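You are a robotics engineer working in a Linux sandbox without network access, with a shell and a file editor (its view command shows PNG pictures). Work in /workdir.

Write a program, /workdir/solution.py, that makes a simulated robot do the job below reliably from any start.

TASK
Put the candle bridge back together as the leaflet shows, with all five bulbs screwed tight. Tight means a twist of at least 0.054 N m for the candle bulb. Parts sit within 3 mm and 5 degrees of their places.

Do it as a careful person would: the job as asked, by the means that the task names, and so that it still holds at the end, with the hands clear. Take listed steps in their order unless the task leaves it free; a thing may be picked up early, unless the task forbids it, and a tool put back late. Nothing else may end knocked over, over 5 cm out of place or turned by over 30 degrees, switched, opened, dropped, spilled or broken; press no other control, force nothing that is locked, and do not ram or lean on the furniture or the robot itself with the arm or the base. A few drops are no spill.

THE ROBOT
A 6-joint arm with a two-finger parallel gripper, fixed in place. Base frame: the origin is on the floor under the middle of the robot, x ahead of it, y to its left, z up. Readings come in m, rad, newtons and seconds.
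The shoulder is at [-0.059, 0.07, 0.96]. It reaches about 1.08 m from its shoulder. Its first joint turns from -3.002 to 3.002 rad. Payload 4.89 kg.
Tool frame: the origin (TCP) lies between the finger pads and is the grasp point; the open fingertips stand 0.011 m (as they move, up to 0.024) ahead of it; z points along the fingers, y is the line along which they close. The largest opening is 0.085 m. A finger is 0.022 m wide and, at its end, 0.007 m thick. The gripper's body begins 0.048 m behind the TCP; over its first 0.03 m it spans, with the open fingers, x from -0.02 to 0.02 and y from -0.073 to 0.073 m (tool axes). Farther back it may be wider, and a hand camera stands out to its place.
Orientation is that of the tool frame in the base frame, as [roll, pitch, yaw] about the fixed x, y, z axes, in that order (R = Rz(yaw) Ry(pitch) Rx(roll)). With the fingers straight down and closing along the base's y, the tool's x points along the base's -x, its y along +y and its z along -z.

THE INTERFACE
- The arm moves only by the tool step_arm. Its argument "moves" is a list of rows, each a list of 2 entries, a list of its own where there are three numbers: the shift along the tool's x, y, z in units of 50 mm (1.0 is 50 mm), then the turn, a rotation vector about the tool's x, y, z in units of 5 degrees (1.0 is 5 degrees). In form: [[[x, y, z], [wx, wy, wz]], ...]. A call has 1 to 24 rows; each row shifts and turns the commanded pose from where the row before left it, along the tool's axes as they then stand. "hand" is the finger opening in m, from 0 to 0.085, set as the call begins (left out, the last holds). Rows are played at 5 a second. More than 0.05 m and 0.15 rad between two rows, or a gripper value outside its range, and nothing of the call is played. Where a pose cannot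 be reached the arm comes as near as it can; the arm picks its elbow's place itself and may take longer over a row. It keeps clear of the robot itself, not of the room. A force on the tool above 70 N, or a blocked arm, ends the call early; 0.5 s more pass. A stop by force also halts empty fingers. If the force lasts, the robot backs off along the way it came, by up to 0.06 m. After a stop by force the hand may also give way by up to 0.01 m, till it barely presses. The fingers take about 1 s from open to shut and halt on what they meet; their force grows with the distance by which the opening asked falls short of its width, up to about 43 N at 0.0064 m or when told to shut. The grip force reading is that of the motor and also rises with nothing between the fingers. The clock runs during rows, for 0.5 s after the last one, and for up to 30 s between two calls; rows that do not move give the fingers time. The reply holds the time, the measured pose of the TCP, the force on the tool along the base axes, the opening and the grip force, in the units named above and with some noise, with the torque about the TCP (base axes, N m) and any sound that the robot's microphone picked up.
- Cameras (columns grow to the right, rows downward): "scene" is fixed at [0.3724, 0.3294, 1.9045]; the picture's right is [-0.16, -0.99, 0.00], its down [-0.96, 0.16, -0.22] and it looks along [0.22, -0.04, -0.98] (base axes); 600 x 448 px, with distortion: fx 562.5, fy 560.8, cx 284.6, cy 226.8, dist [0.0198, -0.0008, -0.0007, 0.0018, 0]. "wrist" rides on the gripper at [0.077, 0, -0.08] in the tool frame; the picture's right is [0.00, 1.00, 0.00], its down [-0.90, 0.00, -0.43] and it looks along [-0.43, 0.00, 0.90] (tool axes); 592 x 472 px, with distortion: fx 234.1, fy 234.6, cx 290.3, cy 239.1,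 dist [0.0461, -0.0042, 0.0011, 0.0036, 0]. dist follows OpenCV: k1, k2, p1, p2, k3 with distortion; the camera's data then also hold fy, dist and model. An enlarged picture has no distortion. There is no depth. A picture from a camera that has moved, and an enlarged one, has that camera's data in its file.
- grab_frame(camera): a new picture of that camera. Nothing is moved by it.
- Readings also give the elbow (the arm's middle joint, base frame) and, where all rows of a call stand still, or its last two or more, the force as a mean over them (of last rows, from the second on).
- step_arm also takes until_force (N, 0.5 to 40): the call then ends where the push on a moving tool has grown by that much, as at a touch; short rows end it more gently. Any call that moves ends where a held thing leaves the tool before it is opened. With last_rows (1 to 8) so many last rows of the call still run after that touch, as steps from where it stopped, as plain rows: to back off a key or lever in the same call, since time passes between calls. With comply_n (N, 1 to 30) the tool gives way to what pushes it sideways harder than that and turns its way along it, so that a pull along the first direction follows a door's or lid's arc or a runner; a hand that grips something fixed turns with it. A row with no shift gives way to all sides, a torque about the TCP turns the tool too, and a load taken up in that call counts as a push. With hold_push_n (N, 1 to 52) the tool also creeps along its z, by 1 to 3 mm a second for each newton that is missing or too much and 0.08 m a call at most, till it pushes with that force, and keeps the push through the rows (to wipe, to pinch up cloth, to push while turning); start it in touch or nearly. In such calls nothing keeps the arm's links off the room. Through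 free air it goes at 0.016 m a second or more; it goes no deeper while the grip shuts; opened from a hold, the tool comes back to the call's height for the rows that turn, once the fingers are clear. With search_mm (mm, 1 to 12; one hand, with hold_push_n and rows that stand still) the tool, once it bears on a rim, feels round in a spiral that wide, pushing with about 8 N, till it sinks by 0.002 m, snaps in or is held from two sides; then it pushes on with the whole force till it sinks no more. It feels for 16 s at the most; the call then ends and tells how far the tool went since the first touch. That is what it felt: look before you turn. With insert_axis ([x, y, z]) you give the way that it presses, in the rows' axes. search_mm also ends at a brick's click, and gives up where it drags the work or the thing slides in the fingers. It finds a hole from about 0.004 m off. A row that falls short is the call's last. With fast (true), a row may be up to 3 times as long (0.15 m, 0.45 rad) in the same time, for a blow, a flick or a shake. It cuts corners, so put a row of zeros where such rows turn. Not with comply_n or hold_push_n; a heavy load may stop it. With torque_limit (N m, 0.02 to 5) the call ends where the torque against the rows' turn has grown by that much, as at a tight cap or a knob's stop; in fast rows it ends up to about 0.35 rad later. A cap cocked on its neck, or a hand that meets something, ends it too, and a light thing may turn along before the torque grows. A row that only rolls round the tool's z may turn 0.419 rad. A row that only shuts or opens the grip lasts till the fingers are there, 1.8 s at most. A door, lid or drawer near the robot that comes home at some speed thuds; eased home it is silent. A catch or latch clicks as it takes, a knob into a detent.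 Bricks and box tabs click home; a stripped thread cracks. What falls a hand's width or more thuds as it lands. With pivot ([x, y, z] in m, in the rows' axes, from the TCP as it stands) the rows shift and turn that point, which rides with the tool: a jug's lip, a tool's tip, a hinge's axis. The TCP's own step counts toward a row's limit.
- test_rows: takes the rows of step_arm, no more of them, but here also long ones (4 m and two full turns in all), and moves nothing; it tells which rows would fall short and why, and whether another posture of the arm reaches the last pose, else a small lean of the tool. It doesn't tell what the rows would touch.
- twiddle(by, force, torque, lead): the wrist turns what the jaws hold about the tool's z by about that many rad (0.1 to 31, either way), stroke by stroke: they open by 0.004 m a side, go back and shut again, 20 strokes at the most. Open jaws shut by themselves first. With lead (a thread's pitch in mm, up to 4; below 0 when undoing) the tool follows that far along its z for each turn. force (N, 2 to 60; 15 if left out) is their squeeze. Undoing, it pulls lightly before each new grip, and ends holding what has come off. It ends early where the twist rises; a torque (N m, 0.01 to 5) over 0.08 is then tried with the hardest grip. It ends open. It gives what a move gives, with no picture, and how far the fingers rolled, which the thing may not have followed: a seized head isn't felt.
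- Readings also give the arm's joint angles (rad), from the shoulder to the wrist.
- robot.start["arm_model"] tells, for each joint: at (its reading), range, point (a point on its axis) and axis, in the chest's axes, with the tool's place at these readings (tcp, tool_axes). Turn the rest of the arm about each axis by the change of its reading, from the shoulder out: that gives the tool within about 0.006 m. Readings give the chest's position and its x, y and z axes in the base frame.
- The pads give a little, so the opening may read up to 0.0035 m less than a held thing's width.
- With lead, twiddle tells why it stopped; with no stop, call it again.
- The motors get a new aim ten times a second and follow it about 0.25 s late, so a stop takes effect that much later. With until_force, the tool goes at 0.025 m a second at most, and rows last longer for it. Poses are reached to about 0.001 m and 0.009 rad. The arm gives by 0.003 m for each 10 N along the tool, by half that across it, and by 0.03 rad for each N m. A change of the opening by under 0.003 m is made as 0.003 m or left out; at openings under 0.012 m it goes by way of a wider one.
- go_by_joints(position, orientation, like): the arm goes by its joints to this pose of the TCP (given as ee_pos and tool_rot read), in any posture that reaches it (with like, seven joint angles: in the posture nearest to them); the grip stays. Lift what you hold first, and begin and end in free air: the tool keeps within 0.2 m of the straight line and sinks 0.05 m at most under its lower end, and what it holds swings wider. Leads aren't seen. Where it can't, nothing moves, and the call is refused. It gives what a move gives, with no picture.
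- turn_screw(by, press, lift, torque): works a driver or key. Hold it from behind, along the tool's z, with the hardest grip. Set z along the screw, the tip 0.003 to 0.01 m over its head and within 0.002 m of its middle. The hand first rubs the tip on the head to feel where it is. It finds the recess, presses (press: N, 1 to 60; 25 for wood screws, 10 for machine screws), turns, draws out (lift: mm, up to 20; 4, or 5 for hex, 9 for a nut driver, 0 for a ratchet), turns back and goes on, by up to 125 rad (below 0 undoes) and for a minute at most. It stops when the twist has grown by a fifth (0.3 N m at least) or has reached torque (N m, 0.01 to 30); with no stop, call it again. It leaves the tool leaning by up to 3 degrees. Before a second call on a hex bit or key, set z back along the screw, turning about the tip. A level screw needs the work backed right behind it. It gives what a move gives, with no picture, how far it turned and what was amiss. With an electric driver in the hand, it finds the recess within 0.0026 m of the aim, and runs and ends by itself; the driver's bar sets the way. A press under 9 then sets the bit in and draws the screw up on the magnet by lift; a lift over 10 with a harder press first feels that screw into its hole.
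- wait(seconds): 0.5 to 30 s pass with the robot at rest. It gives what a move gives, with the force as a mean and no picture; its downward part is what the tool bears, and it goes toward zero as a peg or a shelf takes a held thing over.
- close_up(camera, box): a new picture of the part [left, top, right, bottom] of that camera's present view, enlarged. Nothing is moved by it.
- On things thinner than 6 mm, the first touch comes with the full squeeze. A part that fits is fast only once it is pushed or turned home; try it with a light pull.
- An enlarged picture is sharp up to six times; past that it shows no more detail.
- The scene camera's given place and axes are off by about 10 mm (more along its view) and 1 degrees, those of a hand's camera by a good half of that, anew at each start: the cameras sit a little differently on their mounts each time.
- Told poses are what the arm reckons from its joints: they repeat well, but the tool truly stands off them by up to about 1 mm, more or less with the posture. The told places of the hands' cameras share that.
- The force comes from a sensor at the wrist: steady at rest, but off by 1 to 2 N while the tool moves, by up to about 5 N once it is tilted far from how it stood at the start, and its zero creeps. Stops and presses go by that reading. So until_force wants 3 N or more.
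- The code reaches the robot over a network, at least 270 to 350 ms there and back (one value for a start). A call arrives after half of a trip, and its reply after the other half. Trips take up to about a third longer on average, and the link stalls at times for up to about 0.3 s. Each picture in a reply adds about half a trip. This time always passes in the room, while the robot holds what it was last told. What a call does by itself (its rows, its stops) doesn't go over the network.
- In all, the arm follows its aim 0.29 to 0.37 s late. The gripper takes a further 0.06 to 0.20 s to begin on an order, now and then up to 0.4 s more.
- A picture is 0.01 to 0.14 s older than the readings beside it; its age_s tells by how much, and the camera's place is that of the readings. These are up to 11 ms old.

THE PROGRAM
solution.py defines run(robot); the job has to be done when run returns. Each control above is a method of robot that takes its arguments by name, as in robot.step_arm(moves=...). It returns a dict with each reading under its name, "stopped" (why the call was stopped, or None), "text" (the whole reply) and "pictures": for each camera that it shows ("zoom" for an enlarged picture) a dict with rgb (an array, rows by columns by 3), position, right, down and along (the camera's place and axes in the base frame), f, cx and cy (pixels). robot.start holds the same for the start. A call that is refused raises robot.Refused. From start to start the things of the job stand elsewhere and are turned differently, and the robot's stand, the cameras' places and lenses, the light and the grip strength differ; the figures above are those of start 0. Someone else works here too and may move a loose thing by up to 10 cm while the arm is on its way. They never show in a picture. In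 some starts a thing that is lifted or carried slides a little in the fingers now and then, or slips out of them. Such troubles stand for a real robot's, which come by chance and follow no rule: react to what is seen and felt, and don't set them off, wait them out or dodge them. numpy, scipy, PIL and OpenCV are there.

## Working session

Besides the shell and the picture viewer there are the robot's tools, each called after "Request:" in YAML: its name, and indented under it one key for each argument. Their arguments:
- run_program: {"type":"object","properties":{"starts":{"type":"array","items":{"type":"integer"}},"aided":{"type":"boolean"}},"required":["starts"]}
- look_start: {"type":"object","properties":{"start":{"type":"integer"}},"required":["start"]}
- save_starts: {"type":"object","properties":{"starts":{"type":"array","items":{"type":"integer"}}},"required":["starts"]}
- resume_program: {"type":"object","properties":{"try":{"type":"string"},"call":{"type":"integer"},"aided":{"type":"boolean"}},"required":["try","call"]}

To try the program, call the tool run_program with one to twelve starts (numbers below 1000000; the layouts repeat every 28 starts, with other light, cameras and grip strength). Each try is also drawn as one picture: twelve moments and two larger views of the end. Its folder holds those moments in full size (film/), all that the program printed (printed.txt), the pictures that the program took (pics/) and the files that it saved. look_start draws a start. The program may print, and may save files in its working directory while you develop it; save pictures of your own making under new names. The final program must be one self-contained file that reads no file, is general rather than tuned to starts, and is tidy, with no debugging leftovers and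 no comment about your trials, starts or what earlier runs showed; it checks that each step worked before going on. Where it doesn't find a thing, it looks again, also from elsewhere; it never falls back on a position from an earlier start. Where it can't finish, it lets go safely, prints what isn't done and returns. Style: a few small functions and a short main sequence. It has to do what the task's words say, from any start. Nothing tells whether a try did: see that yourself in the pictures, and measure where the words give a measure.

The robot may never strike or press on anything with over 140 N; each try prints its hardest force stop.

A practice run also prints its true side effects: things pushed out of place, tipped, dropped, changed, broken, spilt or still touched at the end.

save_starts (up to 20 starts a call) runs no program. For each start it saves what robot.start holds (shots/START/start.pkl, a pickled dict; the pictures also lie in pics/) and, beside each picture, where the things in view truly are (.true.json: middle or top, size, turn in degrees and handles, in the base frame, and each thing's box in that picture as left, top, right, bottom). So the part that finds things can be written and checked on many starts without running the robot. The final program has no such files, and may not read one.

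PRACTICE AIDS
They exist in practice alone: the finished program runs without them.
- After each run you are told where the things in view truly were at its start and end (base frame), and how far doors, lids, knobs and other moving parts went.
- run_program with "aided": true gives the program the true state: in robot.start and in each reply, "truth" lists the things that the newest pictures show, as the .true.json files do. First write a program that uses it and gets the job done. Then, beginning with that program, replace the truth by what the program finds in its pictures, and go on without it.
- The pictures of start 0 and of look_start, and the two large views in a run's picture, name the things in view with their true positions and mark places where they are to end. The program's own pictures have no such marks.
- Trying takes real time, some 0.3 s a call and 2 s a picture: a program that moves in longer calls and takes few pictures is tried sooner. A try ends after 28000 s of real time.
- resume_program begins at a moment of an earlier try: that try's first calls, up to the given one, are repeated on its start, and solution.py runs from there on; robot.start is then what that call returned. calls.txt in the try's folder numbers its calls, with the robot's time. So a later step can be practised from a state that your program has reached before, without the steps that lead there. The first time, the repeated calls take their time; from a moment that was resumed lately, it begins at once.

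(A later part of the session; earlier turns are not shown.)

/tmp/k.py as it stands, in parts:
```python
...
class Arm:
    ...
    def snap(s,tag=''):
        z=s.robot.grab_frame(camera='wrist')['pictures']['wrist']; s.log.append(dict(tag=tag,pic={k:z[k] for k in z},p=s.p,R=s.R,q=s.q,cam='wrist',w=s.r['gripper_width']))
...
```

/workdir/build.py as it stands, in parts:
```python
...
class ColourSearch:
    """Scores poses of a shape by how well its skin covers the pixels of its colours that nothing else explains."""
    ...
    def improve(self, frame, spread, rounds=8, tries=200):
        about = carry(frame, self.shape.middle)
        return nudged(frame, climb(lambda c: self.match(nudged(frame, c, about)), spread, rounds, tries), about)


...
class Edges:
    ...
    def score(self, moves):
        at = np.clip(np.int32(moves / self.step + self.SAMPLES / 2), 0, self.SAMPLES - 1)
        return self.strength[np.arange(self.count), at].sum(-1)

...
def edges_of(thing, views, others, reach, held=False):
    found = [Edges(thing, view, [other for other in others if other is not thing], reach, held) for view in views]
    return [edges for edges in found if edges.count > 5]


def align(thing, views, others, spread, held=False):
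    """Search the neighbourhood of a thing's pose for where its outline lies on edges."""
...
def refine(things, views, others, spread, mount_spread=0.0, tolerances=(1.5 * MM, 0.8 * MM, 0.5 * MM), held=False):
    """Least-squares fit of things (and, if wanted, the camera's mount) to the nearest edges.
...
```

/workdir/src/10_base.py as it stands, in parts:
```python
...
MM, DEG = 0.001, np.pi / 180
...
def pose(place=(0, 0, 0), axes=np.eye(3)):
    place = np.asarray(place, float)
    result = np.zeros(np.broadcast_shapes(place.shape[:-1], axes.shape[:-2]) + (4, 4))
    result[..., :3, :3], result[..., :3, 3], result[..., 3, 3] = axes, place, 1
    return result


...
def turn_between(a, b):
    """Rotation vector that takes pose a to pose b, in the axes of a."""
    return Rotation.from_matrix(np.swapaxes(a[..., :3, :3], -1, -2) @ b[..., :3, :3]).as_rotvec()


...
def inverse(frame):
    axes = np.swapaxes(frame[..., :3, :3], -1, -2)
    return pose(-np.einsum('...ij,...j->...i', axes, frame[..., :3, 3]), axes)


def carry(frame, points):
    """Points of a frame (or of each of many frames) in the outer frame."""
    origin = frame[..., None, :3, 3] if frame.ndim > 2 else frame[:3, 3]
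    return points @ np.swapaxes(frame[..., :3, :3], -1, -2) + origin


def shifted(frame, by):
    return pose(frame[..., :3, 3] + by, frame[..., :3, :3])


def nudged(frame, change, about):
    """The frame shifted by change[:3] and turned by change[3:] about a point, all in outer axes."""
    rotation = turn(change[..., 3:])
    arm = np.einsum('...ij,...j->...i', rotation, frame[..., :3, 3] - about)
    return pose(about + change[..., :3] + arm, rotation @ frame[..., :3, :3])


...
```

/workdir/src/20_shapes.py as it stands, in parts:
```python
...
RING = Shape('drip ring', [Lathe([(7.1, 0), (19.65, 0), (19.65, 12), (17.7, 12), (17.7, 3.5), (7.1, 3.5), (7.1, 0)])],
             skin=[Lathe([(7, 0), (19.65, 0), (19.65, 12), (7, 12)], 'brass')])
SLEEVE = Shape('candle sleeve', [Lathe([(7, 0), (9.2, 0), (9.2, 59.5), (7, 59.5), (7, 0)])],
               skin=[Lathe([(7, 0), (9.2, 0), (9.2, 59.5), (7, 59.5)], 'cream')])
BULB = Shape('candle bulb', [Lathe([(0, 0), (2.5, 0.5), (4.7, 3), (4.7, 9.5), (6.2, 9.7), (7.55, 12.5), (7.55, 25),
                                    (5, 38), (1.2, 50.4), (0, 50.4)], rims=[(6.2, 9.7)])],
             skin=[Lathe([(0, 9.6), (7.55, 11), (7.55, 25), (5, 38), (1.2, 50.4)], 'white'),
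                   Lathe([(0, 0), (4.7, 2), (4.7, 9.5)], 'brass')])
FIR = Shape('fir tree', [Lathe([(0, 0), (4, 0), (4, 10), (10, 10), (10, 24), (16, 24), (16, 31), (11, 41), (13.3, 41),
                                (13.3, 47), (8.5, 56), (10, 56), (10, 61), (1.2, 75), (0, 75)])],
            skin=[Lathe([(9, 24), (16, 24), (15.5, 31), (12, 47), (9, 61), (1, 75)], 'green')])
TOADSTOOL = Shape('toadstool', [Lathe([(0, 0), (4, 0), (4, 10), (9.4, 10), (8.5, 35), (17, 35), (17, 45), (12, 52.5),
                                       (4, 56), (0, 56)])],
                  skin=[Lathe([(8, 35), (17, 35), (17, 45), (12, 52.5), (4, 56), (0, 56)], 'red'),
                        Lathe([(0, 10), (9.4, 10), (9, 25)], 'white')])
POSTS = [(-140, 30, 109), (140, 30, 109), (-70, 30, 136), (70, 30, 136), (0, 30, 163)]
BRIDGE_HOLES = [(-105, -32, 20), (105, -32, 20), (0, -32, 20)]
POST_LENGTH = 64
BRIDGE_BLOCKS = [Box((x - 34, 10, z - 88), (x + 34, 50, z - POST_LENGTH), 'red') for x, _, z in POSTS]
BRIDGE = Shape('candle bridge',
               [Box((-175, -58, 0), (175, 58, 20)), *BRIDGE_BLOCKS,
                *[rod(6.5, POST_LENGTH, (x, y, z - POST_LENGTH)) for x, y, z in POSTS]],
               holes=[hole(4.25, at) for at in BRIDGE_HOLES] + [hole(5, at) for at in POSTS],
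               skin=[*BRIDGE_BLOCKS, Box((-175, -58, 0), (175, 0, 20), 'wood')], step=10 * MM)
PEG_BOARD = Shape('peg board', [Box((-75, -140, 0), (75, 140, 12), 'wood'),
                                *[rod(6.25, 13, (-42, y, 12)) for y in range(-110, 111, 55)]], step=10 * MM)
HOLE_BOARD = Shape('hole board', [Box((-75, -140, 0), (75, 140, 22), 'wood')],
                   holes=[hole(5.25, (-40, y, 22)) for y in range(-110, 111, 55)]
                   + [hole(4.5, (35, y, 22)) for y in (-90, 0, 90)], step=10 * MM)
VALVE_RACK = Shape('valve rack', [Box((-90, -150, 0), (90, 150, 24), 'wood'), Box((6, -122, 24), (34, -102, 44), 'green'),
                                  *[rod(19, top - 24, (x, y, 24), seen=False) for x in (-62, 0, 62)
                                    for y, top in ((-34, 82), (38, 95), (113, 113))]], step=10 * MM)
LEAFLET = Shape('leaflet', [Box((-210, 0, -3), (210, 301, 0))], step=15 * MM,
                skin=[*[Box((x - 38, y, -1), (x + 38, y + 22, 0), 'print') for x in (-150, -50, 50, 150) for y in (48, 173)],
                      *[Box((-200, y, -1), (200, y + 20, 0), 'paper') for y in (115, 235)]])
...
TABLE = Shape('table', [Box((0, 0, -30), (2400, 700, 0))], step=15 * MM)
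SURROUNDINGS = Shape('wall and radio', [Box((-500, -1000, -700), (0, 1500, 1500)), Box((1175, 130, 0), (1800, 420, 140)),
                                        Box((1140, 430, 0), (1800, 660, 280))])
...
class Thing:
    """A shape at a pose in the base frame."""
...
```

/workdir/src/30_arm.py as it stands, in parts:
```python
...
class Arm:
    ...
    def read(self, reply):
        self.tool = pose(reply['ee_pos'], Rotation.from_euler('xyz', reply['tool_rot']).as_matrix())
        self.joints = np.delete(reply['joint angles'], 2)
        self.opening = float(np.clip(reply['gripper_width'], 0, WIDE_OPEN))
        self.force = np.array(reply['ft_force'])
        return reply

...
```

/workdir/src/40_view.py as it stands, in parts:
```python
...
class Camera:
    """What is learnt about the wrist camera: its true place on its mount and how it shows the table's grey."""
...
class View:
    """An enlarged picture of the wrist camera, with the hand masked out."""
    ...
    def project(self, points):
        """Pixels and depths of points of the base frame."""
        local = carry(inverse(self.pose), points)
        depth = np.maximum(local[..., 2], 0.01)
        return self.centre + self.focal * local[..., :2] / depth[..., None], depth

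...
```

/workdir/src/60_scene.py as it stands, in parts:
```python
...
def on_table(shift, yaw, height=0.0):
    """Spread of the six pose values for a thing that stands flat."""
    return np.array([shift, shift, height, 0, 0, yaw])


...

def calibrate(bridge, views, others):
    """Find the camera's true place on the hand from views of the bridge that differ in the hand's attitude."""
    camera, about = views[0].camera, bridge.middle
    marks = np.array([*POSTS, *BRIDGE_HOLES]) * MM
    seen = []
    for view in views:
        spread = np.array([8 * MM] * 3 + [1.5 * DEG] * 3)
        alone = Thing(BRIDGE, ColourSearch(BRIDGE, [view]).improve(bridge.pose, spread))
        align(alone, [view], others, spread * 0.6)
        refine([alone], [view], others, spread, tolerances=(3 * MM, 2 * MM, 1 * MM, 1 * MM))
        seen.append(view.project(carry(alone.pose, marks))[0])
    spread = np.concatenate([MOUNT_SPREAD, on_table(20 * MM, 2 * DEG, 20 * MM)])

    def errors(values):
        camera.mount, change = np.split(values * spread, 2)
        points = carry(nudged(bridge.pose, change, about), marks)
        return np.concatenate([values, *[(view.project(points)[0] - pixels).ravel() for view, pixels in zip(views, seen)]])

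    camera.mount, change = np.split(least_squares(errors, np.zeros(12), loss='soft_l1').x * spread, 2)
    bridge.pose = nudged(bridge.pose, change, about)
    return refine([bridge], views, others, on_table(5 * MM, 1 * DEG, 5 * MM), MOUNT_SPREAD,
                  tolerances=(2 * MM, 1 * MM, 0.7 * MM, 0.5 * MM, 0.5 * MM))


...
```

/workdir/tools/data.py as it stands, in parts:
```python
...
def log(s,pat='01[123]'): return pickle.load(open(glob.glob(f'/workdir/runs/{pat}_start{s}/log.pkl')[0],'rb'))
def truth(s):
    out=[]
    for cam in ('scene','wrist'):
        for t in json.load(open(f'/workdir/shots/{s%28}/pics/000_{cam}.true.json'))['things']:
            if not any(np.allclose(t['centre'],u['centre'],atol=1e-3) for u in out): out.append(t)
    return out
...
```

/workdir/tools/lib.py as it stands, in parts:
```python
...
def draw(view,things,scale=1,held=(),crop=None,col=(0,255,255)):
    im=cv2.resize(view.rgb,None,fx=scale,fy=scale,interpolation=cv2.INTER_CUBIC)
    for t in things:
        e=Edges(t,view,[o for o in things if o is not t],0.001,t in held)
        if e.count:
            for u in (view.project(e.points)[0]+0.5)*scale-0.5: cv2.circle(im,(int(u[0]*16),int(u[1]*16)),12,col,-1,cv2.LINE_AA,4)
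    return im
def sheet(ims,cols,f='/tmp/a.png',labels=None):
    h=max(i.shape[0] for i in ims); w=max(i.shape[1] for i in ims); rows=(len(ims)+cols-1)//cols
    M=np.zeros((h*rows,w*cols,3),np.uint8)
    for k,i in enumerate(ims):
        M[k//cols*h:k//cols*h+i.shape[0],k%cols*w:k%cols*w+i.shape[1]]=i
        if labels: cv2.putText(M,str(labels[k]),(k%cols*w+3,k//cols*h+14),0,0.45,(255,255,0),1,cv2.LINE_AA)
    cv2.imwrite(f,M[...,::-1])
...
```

```bash
cd /workdir; cat src/70_plan.py src/80_job.py; cat exp/rec.py exp/e7.py tools/lib.py tools/build.sh tools/data.py
```

```text
# ---------------------------------------------------------------- planning paths and viewpoints

TRAVEL_ROOM = 25 * MM


def room_on_way(joints, opening, things, load=None):
    """Room for arm, hand and load (its hull in the tool frame) in each posture."""
    tools = tool_at(joints)
    room = np.minimum(room_for_arm(joints, things, TRAVEL_ROOM), room_for_hand(tools, opening, things, TRAVEL_ROOM))
    return room if load is None else np.minimum(room, distance_to(things, carry(tools, load), TRAVEL_ROOM).min(-1))


def postures_above(joints):
    """A posture itself, and some with the tool higher up or drawn in."""
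    tool = tool_at(joints)
    inward = unit((SHOULDER - tool[:3, 3]) * [1, 1, 0])
    options = [joints]
    for rise in 0.04, 0.09, 0.15, 0.22, 0.3, 0.38:
        tries = joints_for(shifted(tool, rise * UP + np.array([0, 0.15, 0.4, 0.8])[:, None] * rise * inward))
        options += list(tries[np.isfinite(tries[:, 0])][:1])
    return options + [joints - [0, lift, 0, lift, 0, 0] for lift in (0.25, 0.5)]


def route(start, goal, opening, things, load=None):
    """The shortest clear way between two postures that is found over raised postures at both ends."""
    ends = tool_at(np.array([start, goal]))
    end_room = room_on_way(np.array([start, goal]), opening, things, load)
    ways = [np.array([start, first, last, goal]) for first in postures_above(start) for last in postures_above(goal)]
    for way in sorted(ways, key=lambda way: length(np.diff(tool_at(way)[:, :3, 3], axis=0)).sum()):
        rows = np.vstack([start, *[joint_line(a, b) for a, b in zip(way, way[1:]) if np.any(a != b)]])
        dense = np.vstack([np.linspace(a, b, 3, endpoint=False) for a, b in zip(rows, rows[1:])] + [goal])
        from_ends = length(tool_at(dense)[:, None, :3, 3] - ends[:, :3, 3])
        needed = np.minimum((end_room - 1 * MM + 0.15 * np.maximum(from_ends - 0.01, 0)).min(1), 0.9 * TRAVEL_ROOM)
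        if np.all(room_on_way(dense, opening, things, load) >= np.maximum(needed, min(end_room.min() - 1 * MM, 3 * MM))):
            return rows[1:]
    raise Trouble('no clear way for the arm')


def effort(start, joints):
    """A measure of how long the arm takes from one posture to others."""
    return length((joints - start) * [1, 1, 1, 0.6, 0.6, 0.4])


def viewpoints(arm, points, distance, slant, things, earlier=(), novelty=0.0):
    """Postures, best first, from which the camera sees the points at about this angle from the vertical.

    They look from another side than the earlier views; with novelty the hand is also turned differently.
    """
    grid = np.array(list(itertools.product(np.arange(0, 360, 30), (8, 22, 36, 50), np.arange(0, 360, 30), (1, 1.3))))
    outward = heading(grid[:, 0] * DEG, (90 - grid[:, 1]) * DEG)
    eyes = points.mean(0) + outward * distance * grid[:, 3:]
    gaze = pose(arm.camera_on_tool[:3, 3], turn(-9 * DEG * Y))
    tools = pose(eyes, axes_from(-outward, heading(grid[:, 2] * DEG))) @ inverse(gaze)
    joints = joints_for(tools)
    cost = 1.5 * np.abs(grid[:, 1] * DEG - slant) + 0.4 * effort(arm.joints, joints) + grid[:, 3]
    for view in earlier:
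        cost += 3 * np.maximum(40 * DEG - angle(outward, view.eye - points.mean(0)), 0)
        cost += novelty * np.maximum(110 * DEG - length(turn_between(tools, view.tool)), 0)
    order = np.flatnonzero(np.isfinite(cost) & (tools[:, 2, 2] < -0.5))
    order = order[room_on_way(joints[order], WIDE_OPEN, things) > 0.95 * TRAVEL_ROOM]
    places, index = np.unique(eyes[order], axis=0, return_inverse=True)
    hidden = 1 - in_sight(points + 0 * places[:, None], places[:, None], things).mean(-1)
    return joints[order[np.argsort(cost[order] + 4 * hidden[index.ravel()])]]


# ---------------------------------------------------------------- the job

TABLE_HEIGHT_GUESS = 0.74


def box_corners(middle, half):
    return middle + np.array(list(itertools.product((-1, 1), repeat=3))) * half


class Job:
    """The arm together with what it knows of the table."""

    def __init__(self, robot):
        self.arm = Arm(robot)
        self.bridge = self.table = self.leaflet = self.held = None
        self.boards, self.furniture, self.loose, self.placed = [], [], [], {}
        self.grip = np.eye(4)

    @property
    def fixed(self):
        return [self.bridge, *self.boards, self.leaflet, *self.furniture, *self.placed.values()]

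    @property
    def things(self):
        return self.fixed + self.loose

    # ---- moving and looking

    def travel(self, goal, opening=None):
        """Go to a posture on a clear way."""
        arm = self.arm
        load = self.held and carry(inverse(self.grip), self.held.shape.hull)
        rows = route(arm.joints, goal, max(arm.opening, opening or 0), self.things, load)
        stopped = arm.follow(tool_at(rows), **({} if opening is None else {'hand': opening}))
        if stopped:
            raise Trouble(stopped)

    def view_of(self, points, frame_points, distance, slant, earlier=(), novelty=0.0):
        """Go to a good viewpoint for some points and take a picture that holds the frame points."""
        for joints in viewpoints(self.arm, points, distance, slant, self.things, earlier, novelty)[:4]:
            try:
                self.travel(joints)
            except Trouble:
                continue
            return self.arm.look(frame_points)
        raise Trouble('no viewpoint can be reached')

    # ---- getting to know the table

    def overview(self, aim, turned=0.0):
        """Three wide views from high over the place at which the room's camera is aimed."""
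        arm = self.arm
        bearing = np.arctan2(*(aim - SHOULDER)[1::-1]) + turned
        ahead, left = heading(bearing), heading(bearing + np.pi / 2)
        middle = (SHOULDER + ahead * np.clip(length((aim - SHOULDER)[:2]) - 0.06, 0.4, 0.62)) * [1, 1, 0]
        height = aim[2] + 0.45
        arm.move(shifted(arm.tool, (height - arm.tool[2, 3]) * UP), 0.04, hand=WIDE_OPEN)
        views = []
        for side in np.array([1, 0, -1]) * np.copysign(0.27, (arm.tool[:3, 3] - middle) @ left):
            goal = joints_for(pose(middle + side * left + height * UP, axes_from(-UP, -ahead)))
            if np.isfinite(goal[0]):
                arm.follow(tool_at(joint_line(arm.joints, goal)))
                views.append(arm.look())
        return views

    def find_fixtures(self, views, aim):
        """Find bridge, boards, leaflet and table in wide views."""
        around = aim + 0.35 * np.sqrt(RANDOM.random((3000, 1))) * heading(RANDOM.uniform(0, 2 * np.pi, 3000))
        colours = np.vstack([sample(view.smooth * view.free[..., None], view.project(around)[0]) for view in views])
        colours = colours[colours.min(1) > 5]
        tint = np.ptp(np.log(colours), axis=1)
        self.arm.camera.grey = np.median(colours[tint < np.median(tint)], 0)
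        self.bridge = find_large(BRIDGE, pose(aim[2] * UP), views, [])
        refine([self.bridge], views, [], on_table(10 * MM, 3 * DEG, 10 * MM), MOUNT_SPREAD, (4 * MM, 3 * MM, 2 * MM, 2 * MM))
        self.boards = find_boards(views, self.bridge)
        leaning = pose(self.bridge.pose[2, 3] * UP, turn(X * LEAFLET_SLOPE))
        self.leaflet = find_large(LEAFLET, leaning, views, [self.bridge, *self.boards])
        self.table = Thing(TABLE, self.boards[2].pose @ TABLE_FROM_RACK)
        self.furniture = [self.table, Thing(SURROUNDINGS, self.table.pose)]

    def get_bearings(self):
        """Find the large things, then calibrate the camera on the bridge and measure them again."""
        scene = self.arm.robot.start['pictures']['scene']
        aim = scene['position'] + np.array(scene['along']) * (TABLE_HEIGHT_GUESS - scene['position'][2]) / scene['along'][2]
        wide = []
        for turned in 0, 0.5, -0.5:
            wide += self.overview(aim, turned)
            try:
                self.find_fixtures(wide, aim)
                break
            except Trouble as trouble:
                print(f'looking again: {trouble}')
        else:
            raise Trouble('the work place was not recognised')
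        close, before = [], self.bridge.pose
        for distance, slant in (0.33, 10), (0.28, 40), (0.4, 40), (0.28, 40), (0.33, 25), (0.28, 40):
            marks = carry(self.bridge.pose, np.array([*POSTS, *BRIDGE_HOLES]) * MM) + 25 * MM * UP
            outline = carry(self.bridge.pose, BRIDGE.hull)
            close.append(self.view_of(marks, outline + 0.1 * (outline - self.bridge.middle), distance, slant * DEG, close, 1.0))
        self.support = calibrate(self.bridge, close, [self.leaflet])
        for thing in *self.boards, self.leaflet:
            thing.pose = self.bridge.pose @ inverse(before) @ thing.pose
        return wide + close

    def survey_views(self):
        """Views that cover the table's working part."""
        views = []
        for x, y in (0.19, 0.14), (0.19, 0.38), (0.51, 0.38), (0.51, 0.14), (0.83, 0.14), (0.83, 0.38):
            patch = carry(self.table.pose, box_corners(np.array([x, y, 0.03]), np.array([0.19, 0.16, 0.02])))
            views.append(self.view_of((patch + patch.mean(0)) / 2, patch, 0.42, 5 * DEG))
        return views



# ---- development recorder
import pickle, time, traceback
LOG = []
_vi = View.__init__
def _init(self, camera, picture, tool, opening):
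    _vi(self, camera, picture, tool, opening)
    self.index = sum(1 for l in LOG if l[0] == 'view')
    LOG.append(('view', {k: v for k, v in picture.items() if k != 'rgb'}, tool, opening, snapshot()))
View.__init__ = _init
JOB = [None]
def snapshot():
    j = JOB[0]
    if j is None or j.table is None: return None
    d = lambda t: (t.shape.name, t.pose.copy())
    return dict(mount=j.arm.camera.mount.copy(), grey=j.arm.camera.grey, fixed=[d(t) for t in j.fixed], loose=[d(t) for t in j.loose],
                held=j.held and d(j.held), grip=j.grip.copy(), joints=j.arm.joints, placed=list(j.placed))
_ji = Job.__init__
def _jinit(self, robot):
    _ji(self, robot); JOB[0] = self
Job.__init__ = _jinit
def dump():
    LOG.append(('end', snapshot())); pickle.dump(LOG, open('log.pkl', 'wb'))
def run(robot):
    job = Job(robot); t0=time.time()
    try:
        V = job.get_bearings()
        V += job.survey_views()
        print('sup %.2f'%job.support, np.round(job.arm.camera.mount*1e3,1), np.round(job.bridge.pose[:3,3],4), 'cpu %.0f real %.0f'%(time.process_time(),time.time()-t0))
    except Exception: traceback.print_exc()
    dump()
import glob, sys, time, pickle, os
exec(compile('\n'.join(open(f).read() for f in sorted(glob.glob('/workdir/src/*.py'))),'/workdir/build.py','exec'))
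open('/workdir/build.py','w').write('\n'.join(open(f).read() for f in sorted(glob.glob('/workdir/src/*.py'))))
sys.path.insert(0,'/workdir/tools')
from data import *
np.set_printoptions(suppress=True,linewidth=160,precision=3)
def draw(view,things,scale=1,held=(),crop=None,col=(0,255,255)):
    im=cv2.resize(view.rgb,None,fx=scale,fy=scale,interpolation=cv2.INTER_CUBIC)
    for t in things:
        e=Edges(t,view,[o for o in things if o is not t],0.001,t in held)
        if e.count:
            for u in (view.project(e.points)[0]+0.5)*scale-0.5: cv2.circle(im,(int(u[0]*16),int(u[1]*16)),12,col,-1,cv2.LINE_AA,4)
    return im
def sheet(ims,cols,f='/tmp/a.png',labels=None):
    h=max(i.shape[0] for i in ims); w=max(i.shape[1] for i in ims); rows=(len(ims)+cols-1)//cols
    M=np.zeros((h*rows,w*cols,3),np.uint8)
    for k,i in enumerate(ims):
        M[k//cols*h:k//cols*h+i.shape[0],k%cols*w:k%cols*w+i.shape[1]]=i
        if labels: cv2.putText(M,str(labels[k]),(k%cols*w+3,k//cols*h+14),0,0.45,(255,255,0),1,cv2.LINE_AA)
    cv2.imwrite(f,M[...,::-1])
def oldviews(L,cam,tag='tile'):
    return [View(cam,l['pic'],pose(l['p'],l['R']),l['w']) for l in L if l['tag']==tag or tag is None]
def fulls(L,cam):
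    F=[]
    for l in L:
        if l['tag']=='full':
            p=dict(l['pic']); K=np.array([[p['f'],0,p['cx']],[0,p['fy'],p['cy']],[0,0,1]]); K2=K.copy(); K2[0,0]=K2[1,1]=p['f']=p['f']*1.06
            p['rgb']=cv2.undistort(p['rgb'],K,np.array(p['dist']),None,K2); F.append(View(cam,p,pose(l['p'],l['R']),0.085))
    return F
def ortho(v,T,x0,x1,y0,y1,r,z=0):
    g=np.stack(np.meshgrid(np.arange(x0,x1,r),np.arange(y1,y0,-r),[z]),-1)[:,:,0]*MM
    uv=v.project(carry(T,g))[0].astype(np.float32); return cv2.remap(v.rgb,uv,None,cv2.INTER_LINEAR),cv2.remap(v.free,uv,None,cv2.INTER_LINEAR)
def ticks(o,x0,x1,y0,y1,r,step=100):
    for x in range(int(np.ceil(x0/step))*step,int(x1),step): u=int((x-x0)/r); cv2.line(o,(u,0),(u,8),(0,255,255)); cv2.putText(o,str(x),(u+2,18),0,0.35,(255,255,0))
    for y in range(int(np.ceil(y0/step))*step,int(y1),step): u=int((y1-y)/r); cv2.line(o,(0,u),(8,u),(0,255,255)); cv2.putText(o,str(y),(10,u+4),0,0.35,(255,255,0))
    return o
#!/bin/bash
cd /workdir; python3 - "$@" <<'P'
import glob,sys
s='\n'.join(open(f).read() for f in sorted(glob.glob('src/*.py')))
for f in sys.argv[1:]: s+='\n'+open(f).read()
compile(s,'solution.py','exec'); open('solution.py','w').write(s)
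P
import pickle, glob, json, numpy as np
def log(s,pat='01[123]'): return pickle.load(open(glob.glob(f'/workdir/runs/{pat}_start{s}/log.pkl')[0],'rb'))
def truth(s):
    out=[]
    for cam in ('scene','wrist'):
        for t in json.load(open(f'/workdir/shots/{s%28}/pics/000_{cam}.true.json'))['things']:
            if not any(np.allclose(t['centre'],u['centre'],atol=1e-3) for u in out): out.append(t)
    return out
def start(s): return pickle.load(open(f'/workdir/shots/{s}/start.pkl','rb'))
```

```bash
cd /workdir; ls runs/014_start0 runs/014_start0/pics | head -80; cat runs/014_start0/calls.txt | cut -c1-200 | head -60; cat runs/014_start10/calls.txt | cut -c1-220 | tail -30; cat runs/014_start10/printed.txt
```

```text
runs/014_start0:
calls.txt
film
film.png
log.pkl
pics
printed.txt
solution.py

runs/014_start0/pics:
000_scene.json
000_scene.png
000_wrist.json
000_wrist.png
003_zoom.json
003_zoom.png
006_zoom.json
006_zoom.png
008_zoom.json
008_zoom.png
011_zoom.json
011_zoom.png
014_zoom.json
014_zoom.png
018_zoom.json
018_zoom.png
021_zoom.json
021_zoom.png
024_zoom.json
024_zoom.png
027_zoom.json
027_zoom.png
030_zoom.json
030_zoom.png
032_zoom.json
032_zoom.png
035_zoom.json
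035_zoom.png
037_zoom.json
037_zoom.png
040_zoom.json
040_zoom.png
042_zoom.json
042_zoom.png
1 1.9 s step_arm
2 4.3 s step_arm
3 4.7 s close_up
4 7.4 s step_arm
5 8.1 s close_up
6 10.7 s step_arm
7 11.2 s close_up
8 15.6 s step_arm
9 16.0 s close_up
10 20.6 s step_arm
11 21.0 s close_up
12 27.1 s step_arm
13 29.5 s step_arm
14 29.9 s close_up
15 33.8 s step_arm
16 34.2 s close_up
17 39.2 s step_arm
18 39.6 s close_up
19 45.0 s step_arm
20 45.4 s close_up
21 50.7 s step_arm
22 51.1 s close_up
23 54.5 s step_arm
24 54.9 s close_up
25 58.0 s step_arm
26 58.4 s close_up
27 60.8 s step_arm
28 61.2 s close_up
29 64.5 s step_arm
30 64.8 s close_up
31 67.2 s step_arm
32 67.7 s close_up
1 1.6 s step_arm
2 4.1 s step_arm
3 4.4 s close_up
4 7.0 s step_arm
5 7.4 s close_up
6 10.0 s step_arm
7 10.3 s close_up
8 16.1 s step_arm
9 16.5 s close_up
10 21.4 s step_arm
11 21.8 s close_up
12 29.2 s step_arm
13 32.6 s step_arm
14 33.0 s close_up
15 35.8 s step_arm
16 36.1 s close_up
Traceback (most recent call last):
  File "solution.py", line 1033, in run
    V = job.get_bearings()
  File "solution.py", line 990, in get_bearings
    close.append(self.view_of(marks, outline + 0.1 * (outline - self.bridge.middle), distance, slant * DEG, close, 1.0))
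                 ~~~~~~~~~~~~^^^^^^^^^^^^^^^^^^^^^^^^^^^^^^^^^^^^^^^^^^^^^^^^^^^^^^^^^^^^^^^^^^^^^^^^^^^^^^^^^^^^^^^^^^
  File "solution.py", line 937, in view_of
    raise Trouble('no viewpoint can be reached')
<run_path>.Trouble: no viewpoint can be reached
```

```bash
cd /workdir; cat >> tools/lib.py <<'E'
SHAPES={s.name:s for s in (RING,SLEEVE,BULB,FIR,TOADSTOOL,BRIDGE,PEG_BOARD,HOLE_BOARD,VALVE_RACK,LEAFLET,TABLE,SURROUNDINGS)}
def load(d,cam=None):
    """views (with .snap) and end snapshot of a run folder"""
    L=pickle.load(open(f'/workdir/runs/{d}/log.pkl','rb')); files=sorted(glob.glob(f'/workdir/runs/{d}/pics/*_zoom.png'),key=lambda f:int(os.path.basename(f).split('_')[0]))
    cam=cam or Camera(); V=[]
    for l,f in zip([l for l in L if l[0]=='view'],files):
        p=dict(l[1]); p['rgb']=cv2.imread(f)[...,::-1].copy(); v=View(cam,p,l[2],l[3]); v.snap=l[4]; v.meta=l[1]; V.append(v)
    end=L[-1][1]
    if end: cam.mount=end['mount'].copy(); cam.grey=end['grey']
    return V,end
def things_of(snap,key='fixed'): return [Thing(SHAPES[n],p.copy()) for n,p in snap[key]]
E
cat > /tmp/t1.py <<'E'
exec(open('/workdir/tools/lib.py').read())
V,end=load('014_start0')
print(len(V)); print(V[4].meta)
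s=V[3].snap; V[0].camera.mount=s['mount'].copy(); print(s['mount']*1e3)
T=things_of(s)
print(T[0].pose)
sheet([draw(v,T[:1]) for v in V[3:9]],3)
for v in V: print(v.meta.get('age_s'), (inverse(v.tool)@v.told)[:3,3]*1e3)
E
python3 /tmp/t1.py
```

```text
15
{'position': array([0.738, 0.404, 1.08 ]), 'right': array([-0.001, -0.812,  0.583]), 'down': array([-0.959,  0.166,  0.23 ]), 'along': array([-0.283, -0.559, -0.779]), 'f': 441.2, 'cx': 426.8, 'cy': 329.0, 'age_s': 0.02}
[  2.278   1.812   0.744  14.281 -14.65    1.048]
[[ 0.089  0.996  0.     0.732]
 [-0.996  0.089  0.     0.238]
 [ 0.     0.     1.     0.739]
 [ 0.     0.     0.     1.   ]]
0.02 [ 76.358   0.571 -80.469]
0.024 [ 76.4     1.168 -80.858]
0.029 [ 76.875   0.767 -80.703]
0.048 [ 76.762   1.164 -80.558]
0.02 [ 76.385  -0.16  -81.052]
0.022 [ 78.311   0.383 -79.397]
0.036 [ 77.51   -0.889 -80.055]
0.047 [ 76.923   0.368 -81.401]
0.034 [ 76.257  -0.101 -80.288]
0.034 [ 76.629  -0.4   -80.483]
0.03 [ 76.449  -0.887 -80.584]
0.027 [ 76.857   0.366 -81.225]
0.048 [ 76.505   0.327 -80.849]
0.025 [ 77.127   1.343 -80.654]
0.047 [ 76.452   1.03  -81.035]
```

View /tmp/a.png

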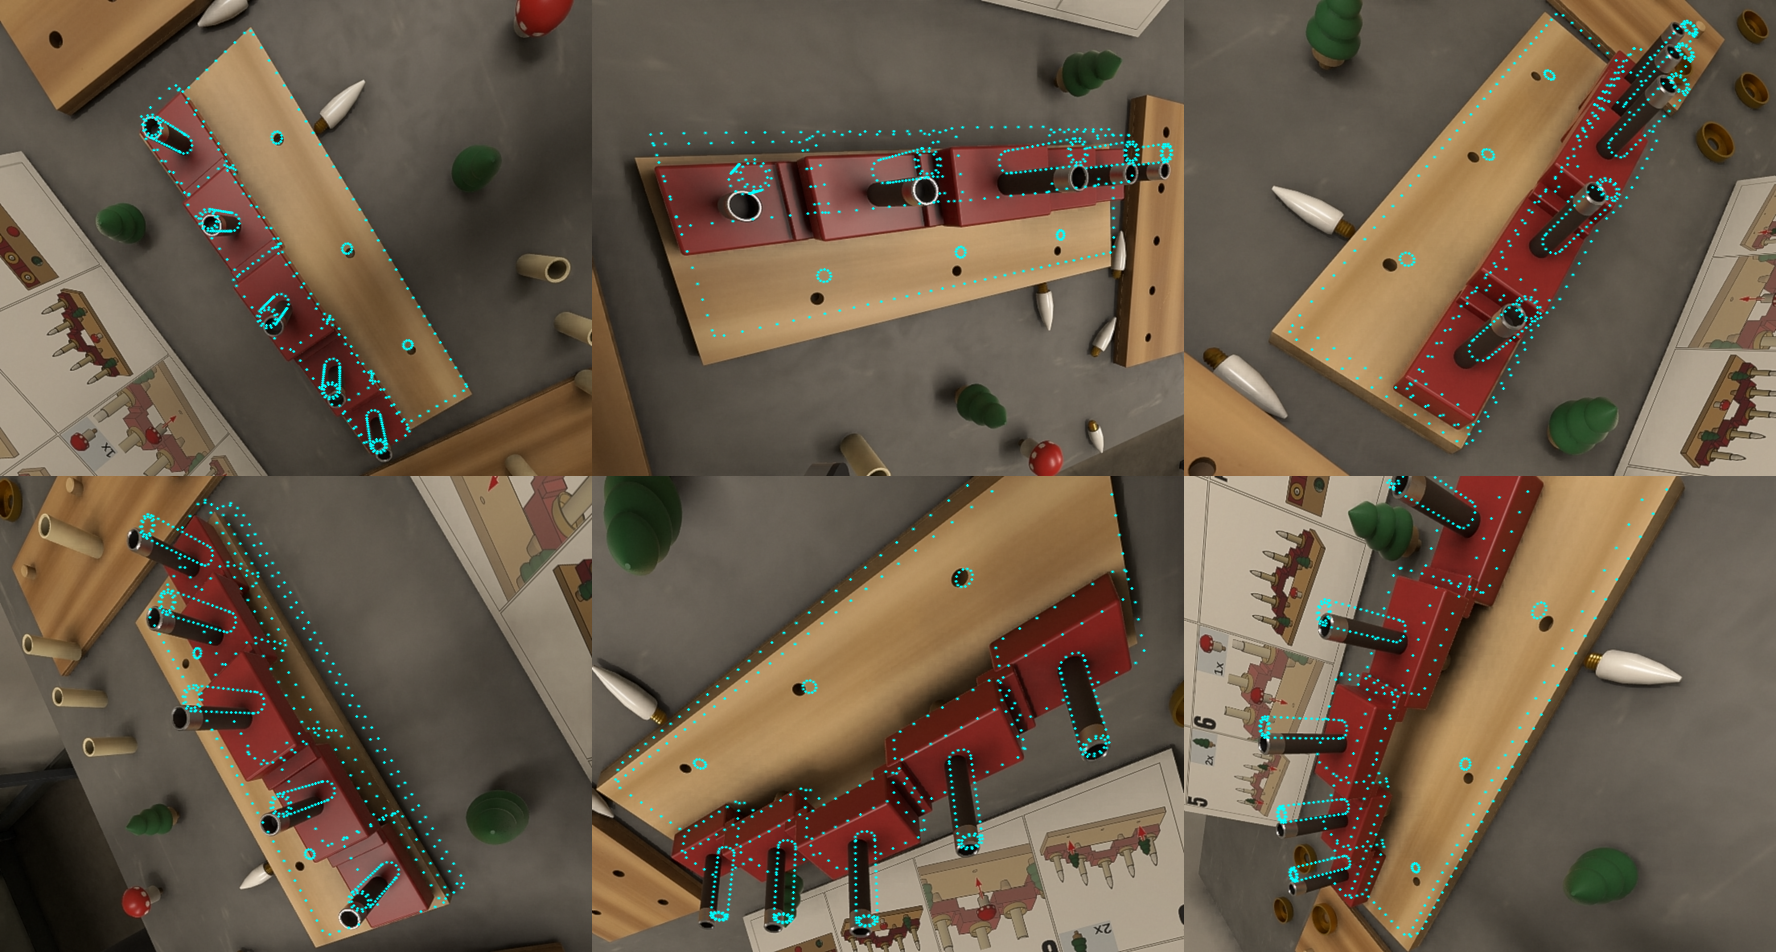

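```bash
cd /workdir; cat > /tmp/t1.py <<'E'
exec(open('/workdir/tools/lib.py').read())
V,end=load('014_start0')
s=V[3].snap; V[0].camera.mount=s['mount'].copy()
T=things_of(s); bridge=T[0]; others=[T[4]]
ims=[];lab=[]
for view in V[3:9]:
    spread = np.array([8 * MM] * 3 + [1.5 * DEG] * 3)
    alone = Thing(BRIDGE, ColourSearch(BRIDGE, [view]).improve(bridge.pose, spread))
    ims.append(draw(view,[alone])); lab.append('colour')
    align(alone, [view], others, spread * 0.6)
    sup=refine([alone], [view], others, spread, tolerances=(3 * MM, 2 * MM, 1 * MM, 1 * MM))
    ims.append(draw(view,[alone])); lab.append('%.2f'%sup)
sheet(ims,4,labels=lab)
E
python3 /tmp/t1.py
```

```text
(no output)
```

View /tmp/a.png

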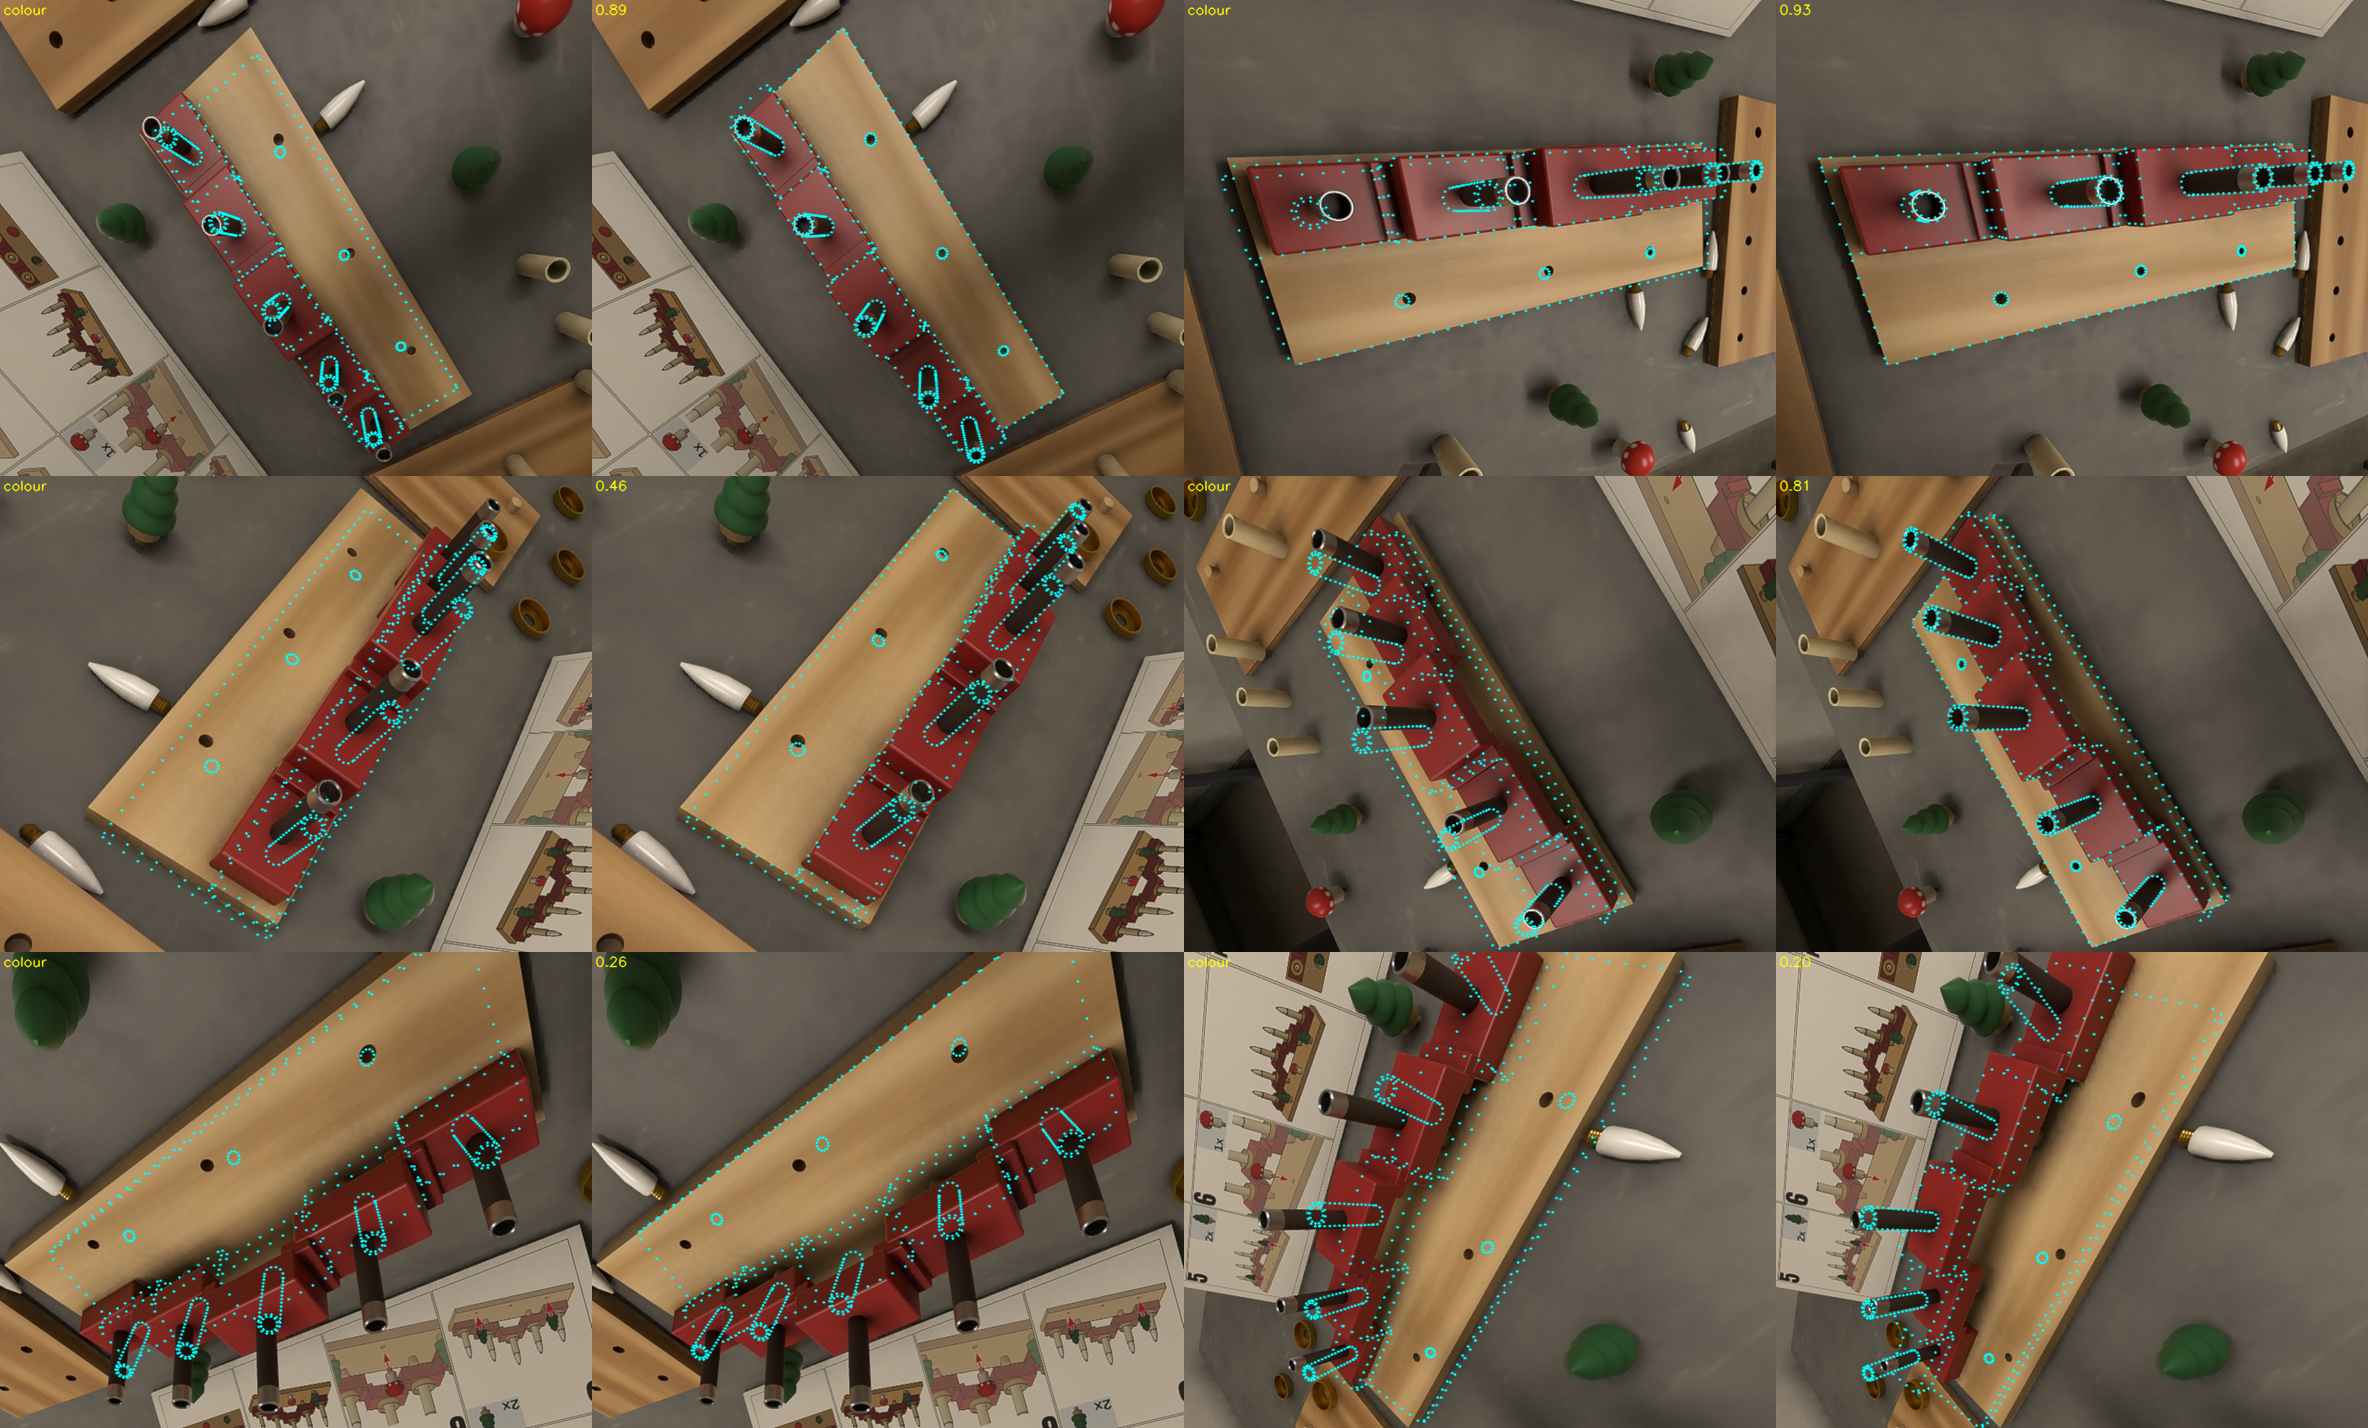

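```bash
cd /workdir; python3 - <<'E'
import re
s=open('src/60_scene.py').read()
a=s.index('def calibrate'); 
s=s[:a]+'''def seen_alone(bridge, view, others):
    """Where the bridge seems to stand in one view, whatever the camera's error; and how well it fits there."""
    alone = Thing(BRIDGE, bridge.pose)
    for edges in edges_of(alone, [view], others, 25 * MM):
        across = np.linalg.svd((view.eye - alone.middle)[None])[2][1:]
        shifts = np.array(list(itertools.product(np.arange(-25, 26) * MM, repeat=2))) @ across
        alone.pose = shifted(alone.pose, shifts[edges.score(shifts @ edges.normals.T).argmax()])
    spread = np.array([8 * MM] * 3 + [1.5 * DEG] * 3)
    return alone, refine([alone], [view], others, spread, tolerances=np.array([4, 3, 3, 2, 2, 1.5, 1, 1]) * MM)


def calibrate(bridge, views, others):
    """Find the camera's true place on the hand from views of the bridge that differ in the hand's attitude."""
    camera = views[0].camera
    spread = np.concatenate([MOUNT_SPREAD, on_table(20 * MM, 2 * DEG, 20 * MM)])

    def errors(values):
        camera.mount, change = np.split(values * spread, 2)
        points = carry(nudged(bridge.pose, change, bridge.middle), BRIDGE_MARKS)
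        return np.concatenate([values, *[(view.project(points)[0] - pixels).ravel() for view, pixels in seen]])

    for _ in range(2):
        fits = [(view, *seen_alone(bridge, view, others)) for view in views]
        seen = [(view, view.project(carry(alone.pose, BRIDGE_MARKS))[0]) for view, alone, support in fits if support > 0.6]
        camera.mount, change = np.split(least_squares(errors, np.zeros(12), loss='soft_l1').x * spread, 2)
        bridge.pose = nudged(bridge.pose, change, bridge.middle)
    return refine([bridge], views, others, on_table(5 * MM, 1 * DEG, 5 * MM), MOUNT_SPREAD,
                  tolerances=(2 * MM, 1 * MM, 0.7 * MM, 0.5 * MM, 0.5 * MM))


MOUNT_SPREAD = np.array([6 * MM, 6 * MM, 10 * MM, 0.7 * DEG, 0.7 * DEG, 0.7 * DEG])
'''
open('src/60_scene.py','w').write(s)
s=open('src/20_shapes.py').read()
s=s.replace("POST_LENGTH = 64\n","BRIDGE_MARKS = np.array([*POSTS, *BRIDGE_HOLES]) * MM\nPOST_LENGTH = 64\n")
open('src/20_shapes.py','w').write(s)
E
cat > /tmp/t1.py <<'E'
exec(open('/workdir/tools/lib.py').read())
for st in (0,20,23,10):
    V,end=load(f'014_start{st}')
    s=V[3].snap; V[0].camera.mount=s['mount'].copy()
    T=things_of(s); bridge=T[0]; others=[T[4]]
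    C=V[3:9]
    print(st,[round(seen_alone(bridge,v,others)[1],2) for v in C])
    t=time.time(); sup=calibrate(bridge,C,others); print(sup,V[0].camera.mount*1e3,bridge.pose[:3,3]*1e3,time.time()-t)
    for v in C:
        a=Thing(BRIDGE,bridge.pose); s2=refine([a],[v],others,np.array([3*MM]*3+[.3*DEG]*3)); d=(a.middle-bridge.middle)@v.pose[:3,:3]
        print('  %.2f'%s2, d*1e3, turn_between(bridge.pose,a.pose)*1e3)
    print([ (t['name'],t['centre']) for t in truth(st) if 'bridge' in t['name']])
    if st==0: sheet([draw(v,[bridge]) for v in C],3)
E
python3 /tmp/t1.py
```

```text
0 [np.float64(0.9), np.float64(0.9), np.float64(0.81), np.float64(0.78), np.float64(0.66), np.float64(0.74)]
0.6875578882371102 [-1.508 -6.521  6.099 15.454  3.262  8.223] [725.17  238.84  741.589] 2.0587007999420166
  0.84 [0.055 0.083 0.176] [-2.765 -0.543  0.531]
  0.84 [-0.045 -0.094 -0.068] [-3.162 -0.789  0.553]
  0.70 [-0.178 -0.056 -0.376] [ 1.8    0.729 -0.459]
  0.67 [-0.039  0.285  0.482] [-1.689  2.42   0.609]
  0.66 [0.335 0.074 0.202] [-2.289 -1.799 -0.511]
  0.68 [ 0.152 -0.389  0.56 ] [-1.731 -2.477 -2.485]
[('candle bridge', [0.726, 0.238, 0.821])]
20 [np.float64(0.94), np.float64(0.67), np.float64(0.89), np.float64(0.72), np.float64(0.84), np.float64(0.79)]
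0.6621621621621622 [ 2.496  0.417  0.512  5.869 -5.637  9.233] [230.364 644.94  740.336] 2.001676559448242
  0.88 [ 0.076  0.151 -0.114] [-1.583 -0.812 -1.074]
  0.62 [ 0.184 -0.029  0.294] [-1.489 -0.178 -1.636]
  0.77 [-0.161 -0.216 -0.13 ] [ 1.221 -1.526  0.671]
  0.62 [-0.32   0.262 -0.318] [-1.309  1.16  -0.5  ]
  0.64 [-0.063  0.259 -0.51 ] [ 0.302 -2.855  1.474]
  0.68 [ 0.283 -0.033 -0.131] [-1.043 -0.244 -0.178]
[('candle bridge', [0.23, 0.645, 0.821])]
23 [np.float64(0.88), np.float64(0.71), np.float64(0.68), np.float64(0.76), np.float64(0.88), np.float64(0.71)]
0.6299826689774697 [  6.642   2.18   -4.27   12.976   6.103 -11.692] [511.543 275.886 741.002] 2.199338674545288
  0.82 [ 0.05  -0.022  0.165] [1.413 2.35  0.389]
  0.63 [-0.316  0.175 -0.567] [-3.218  0.824  0.535]
  0.55 [-0.199  0.192 -0.143] [ 0.516 -1.484 -0.735]
  0.61 [-0.004 -0.076  0.11 ] [0.511 0.667 0.12 ]
  0.73 [-0.017 -0.16   0.173] [0.931 2.461 0.08 ]
  0.57 [ 0.204  0.17  -0.765] [-1.588 -2.373 -0.593]
[('candle bridge', [0.512, 0.277, 0.821])]
10 [np.float64(0.9), np.float64(0.82), np.float64(0.76), np.float64(0.81)]
0.7573203194321206 [-3.393 -2.657 -1.67  -5.882 -2.523  1.077] [608.273 179.987 741.028] 1.3627910614013672
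  0.89 [-0.163  0.068 -0.392] [-3.492 -0.19  -0.266]
  0.74 [ 0.101 -0.047 -0.075] [-0.44  -1.245 -0.633]
  0.68 [-0.287 -0.178  0.525] [ 5.754  1.306 -0.719]
  0.77 [ 0.095  0.126 -0.093] [-0.603 -1.036  0.923]
[('candle bridge', [0.608, 0.179, 0.821])]
```

```bash
cd /workdir; cat >> /tmp/t1.py <<'E'
    if st==0: sheet([draw(v,[bridge],2) for v in C[1:5]],2); print([t for t in truth(st) if 'bridge' in t['name']]); break
E
python3 /tmp/t1.py | tail -1
```

```text
[{'name': 'candle bridge', 'centre': [0.726, 0.238, 0.821], 'size': [0.35, 0.116, 0.163], 'yaw': -85.0, 'tilt': 0, 'foot_top_z': [0.74, 0.903], 'box': [209, 134, 379, 224]}]
```

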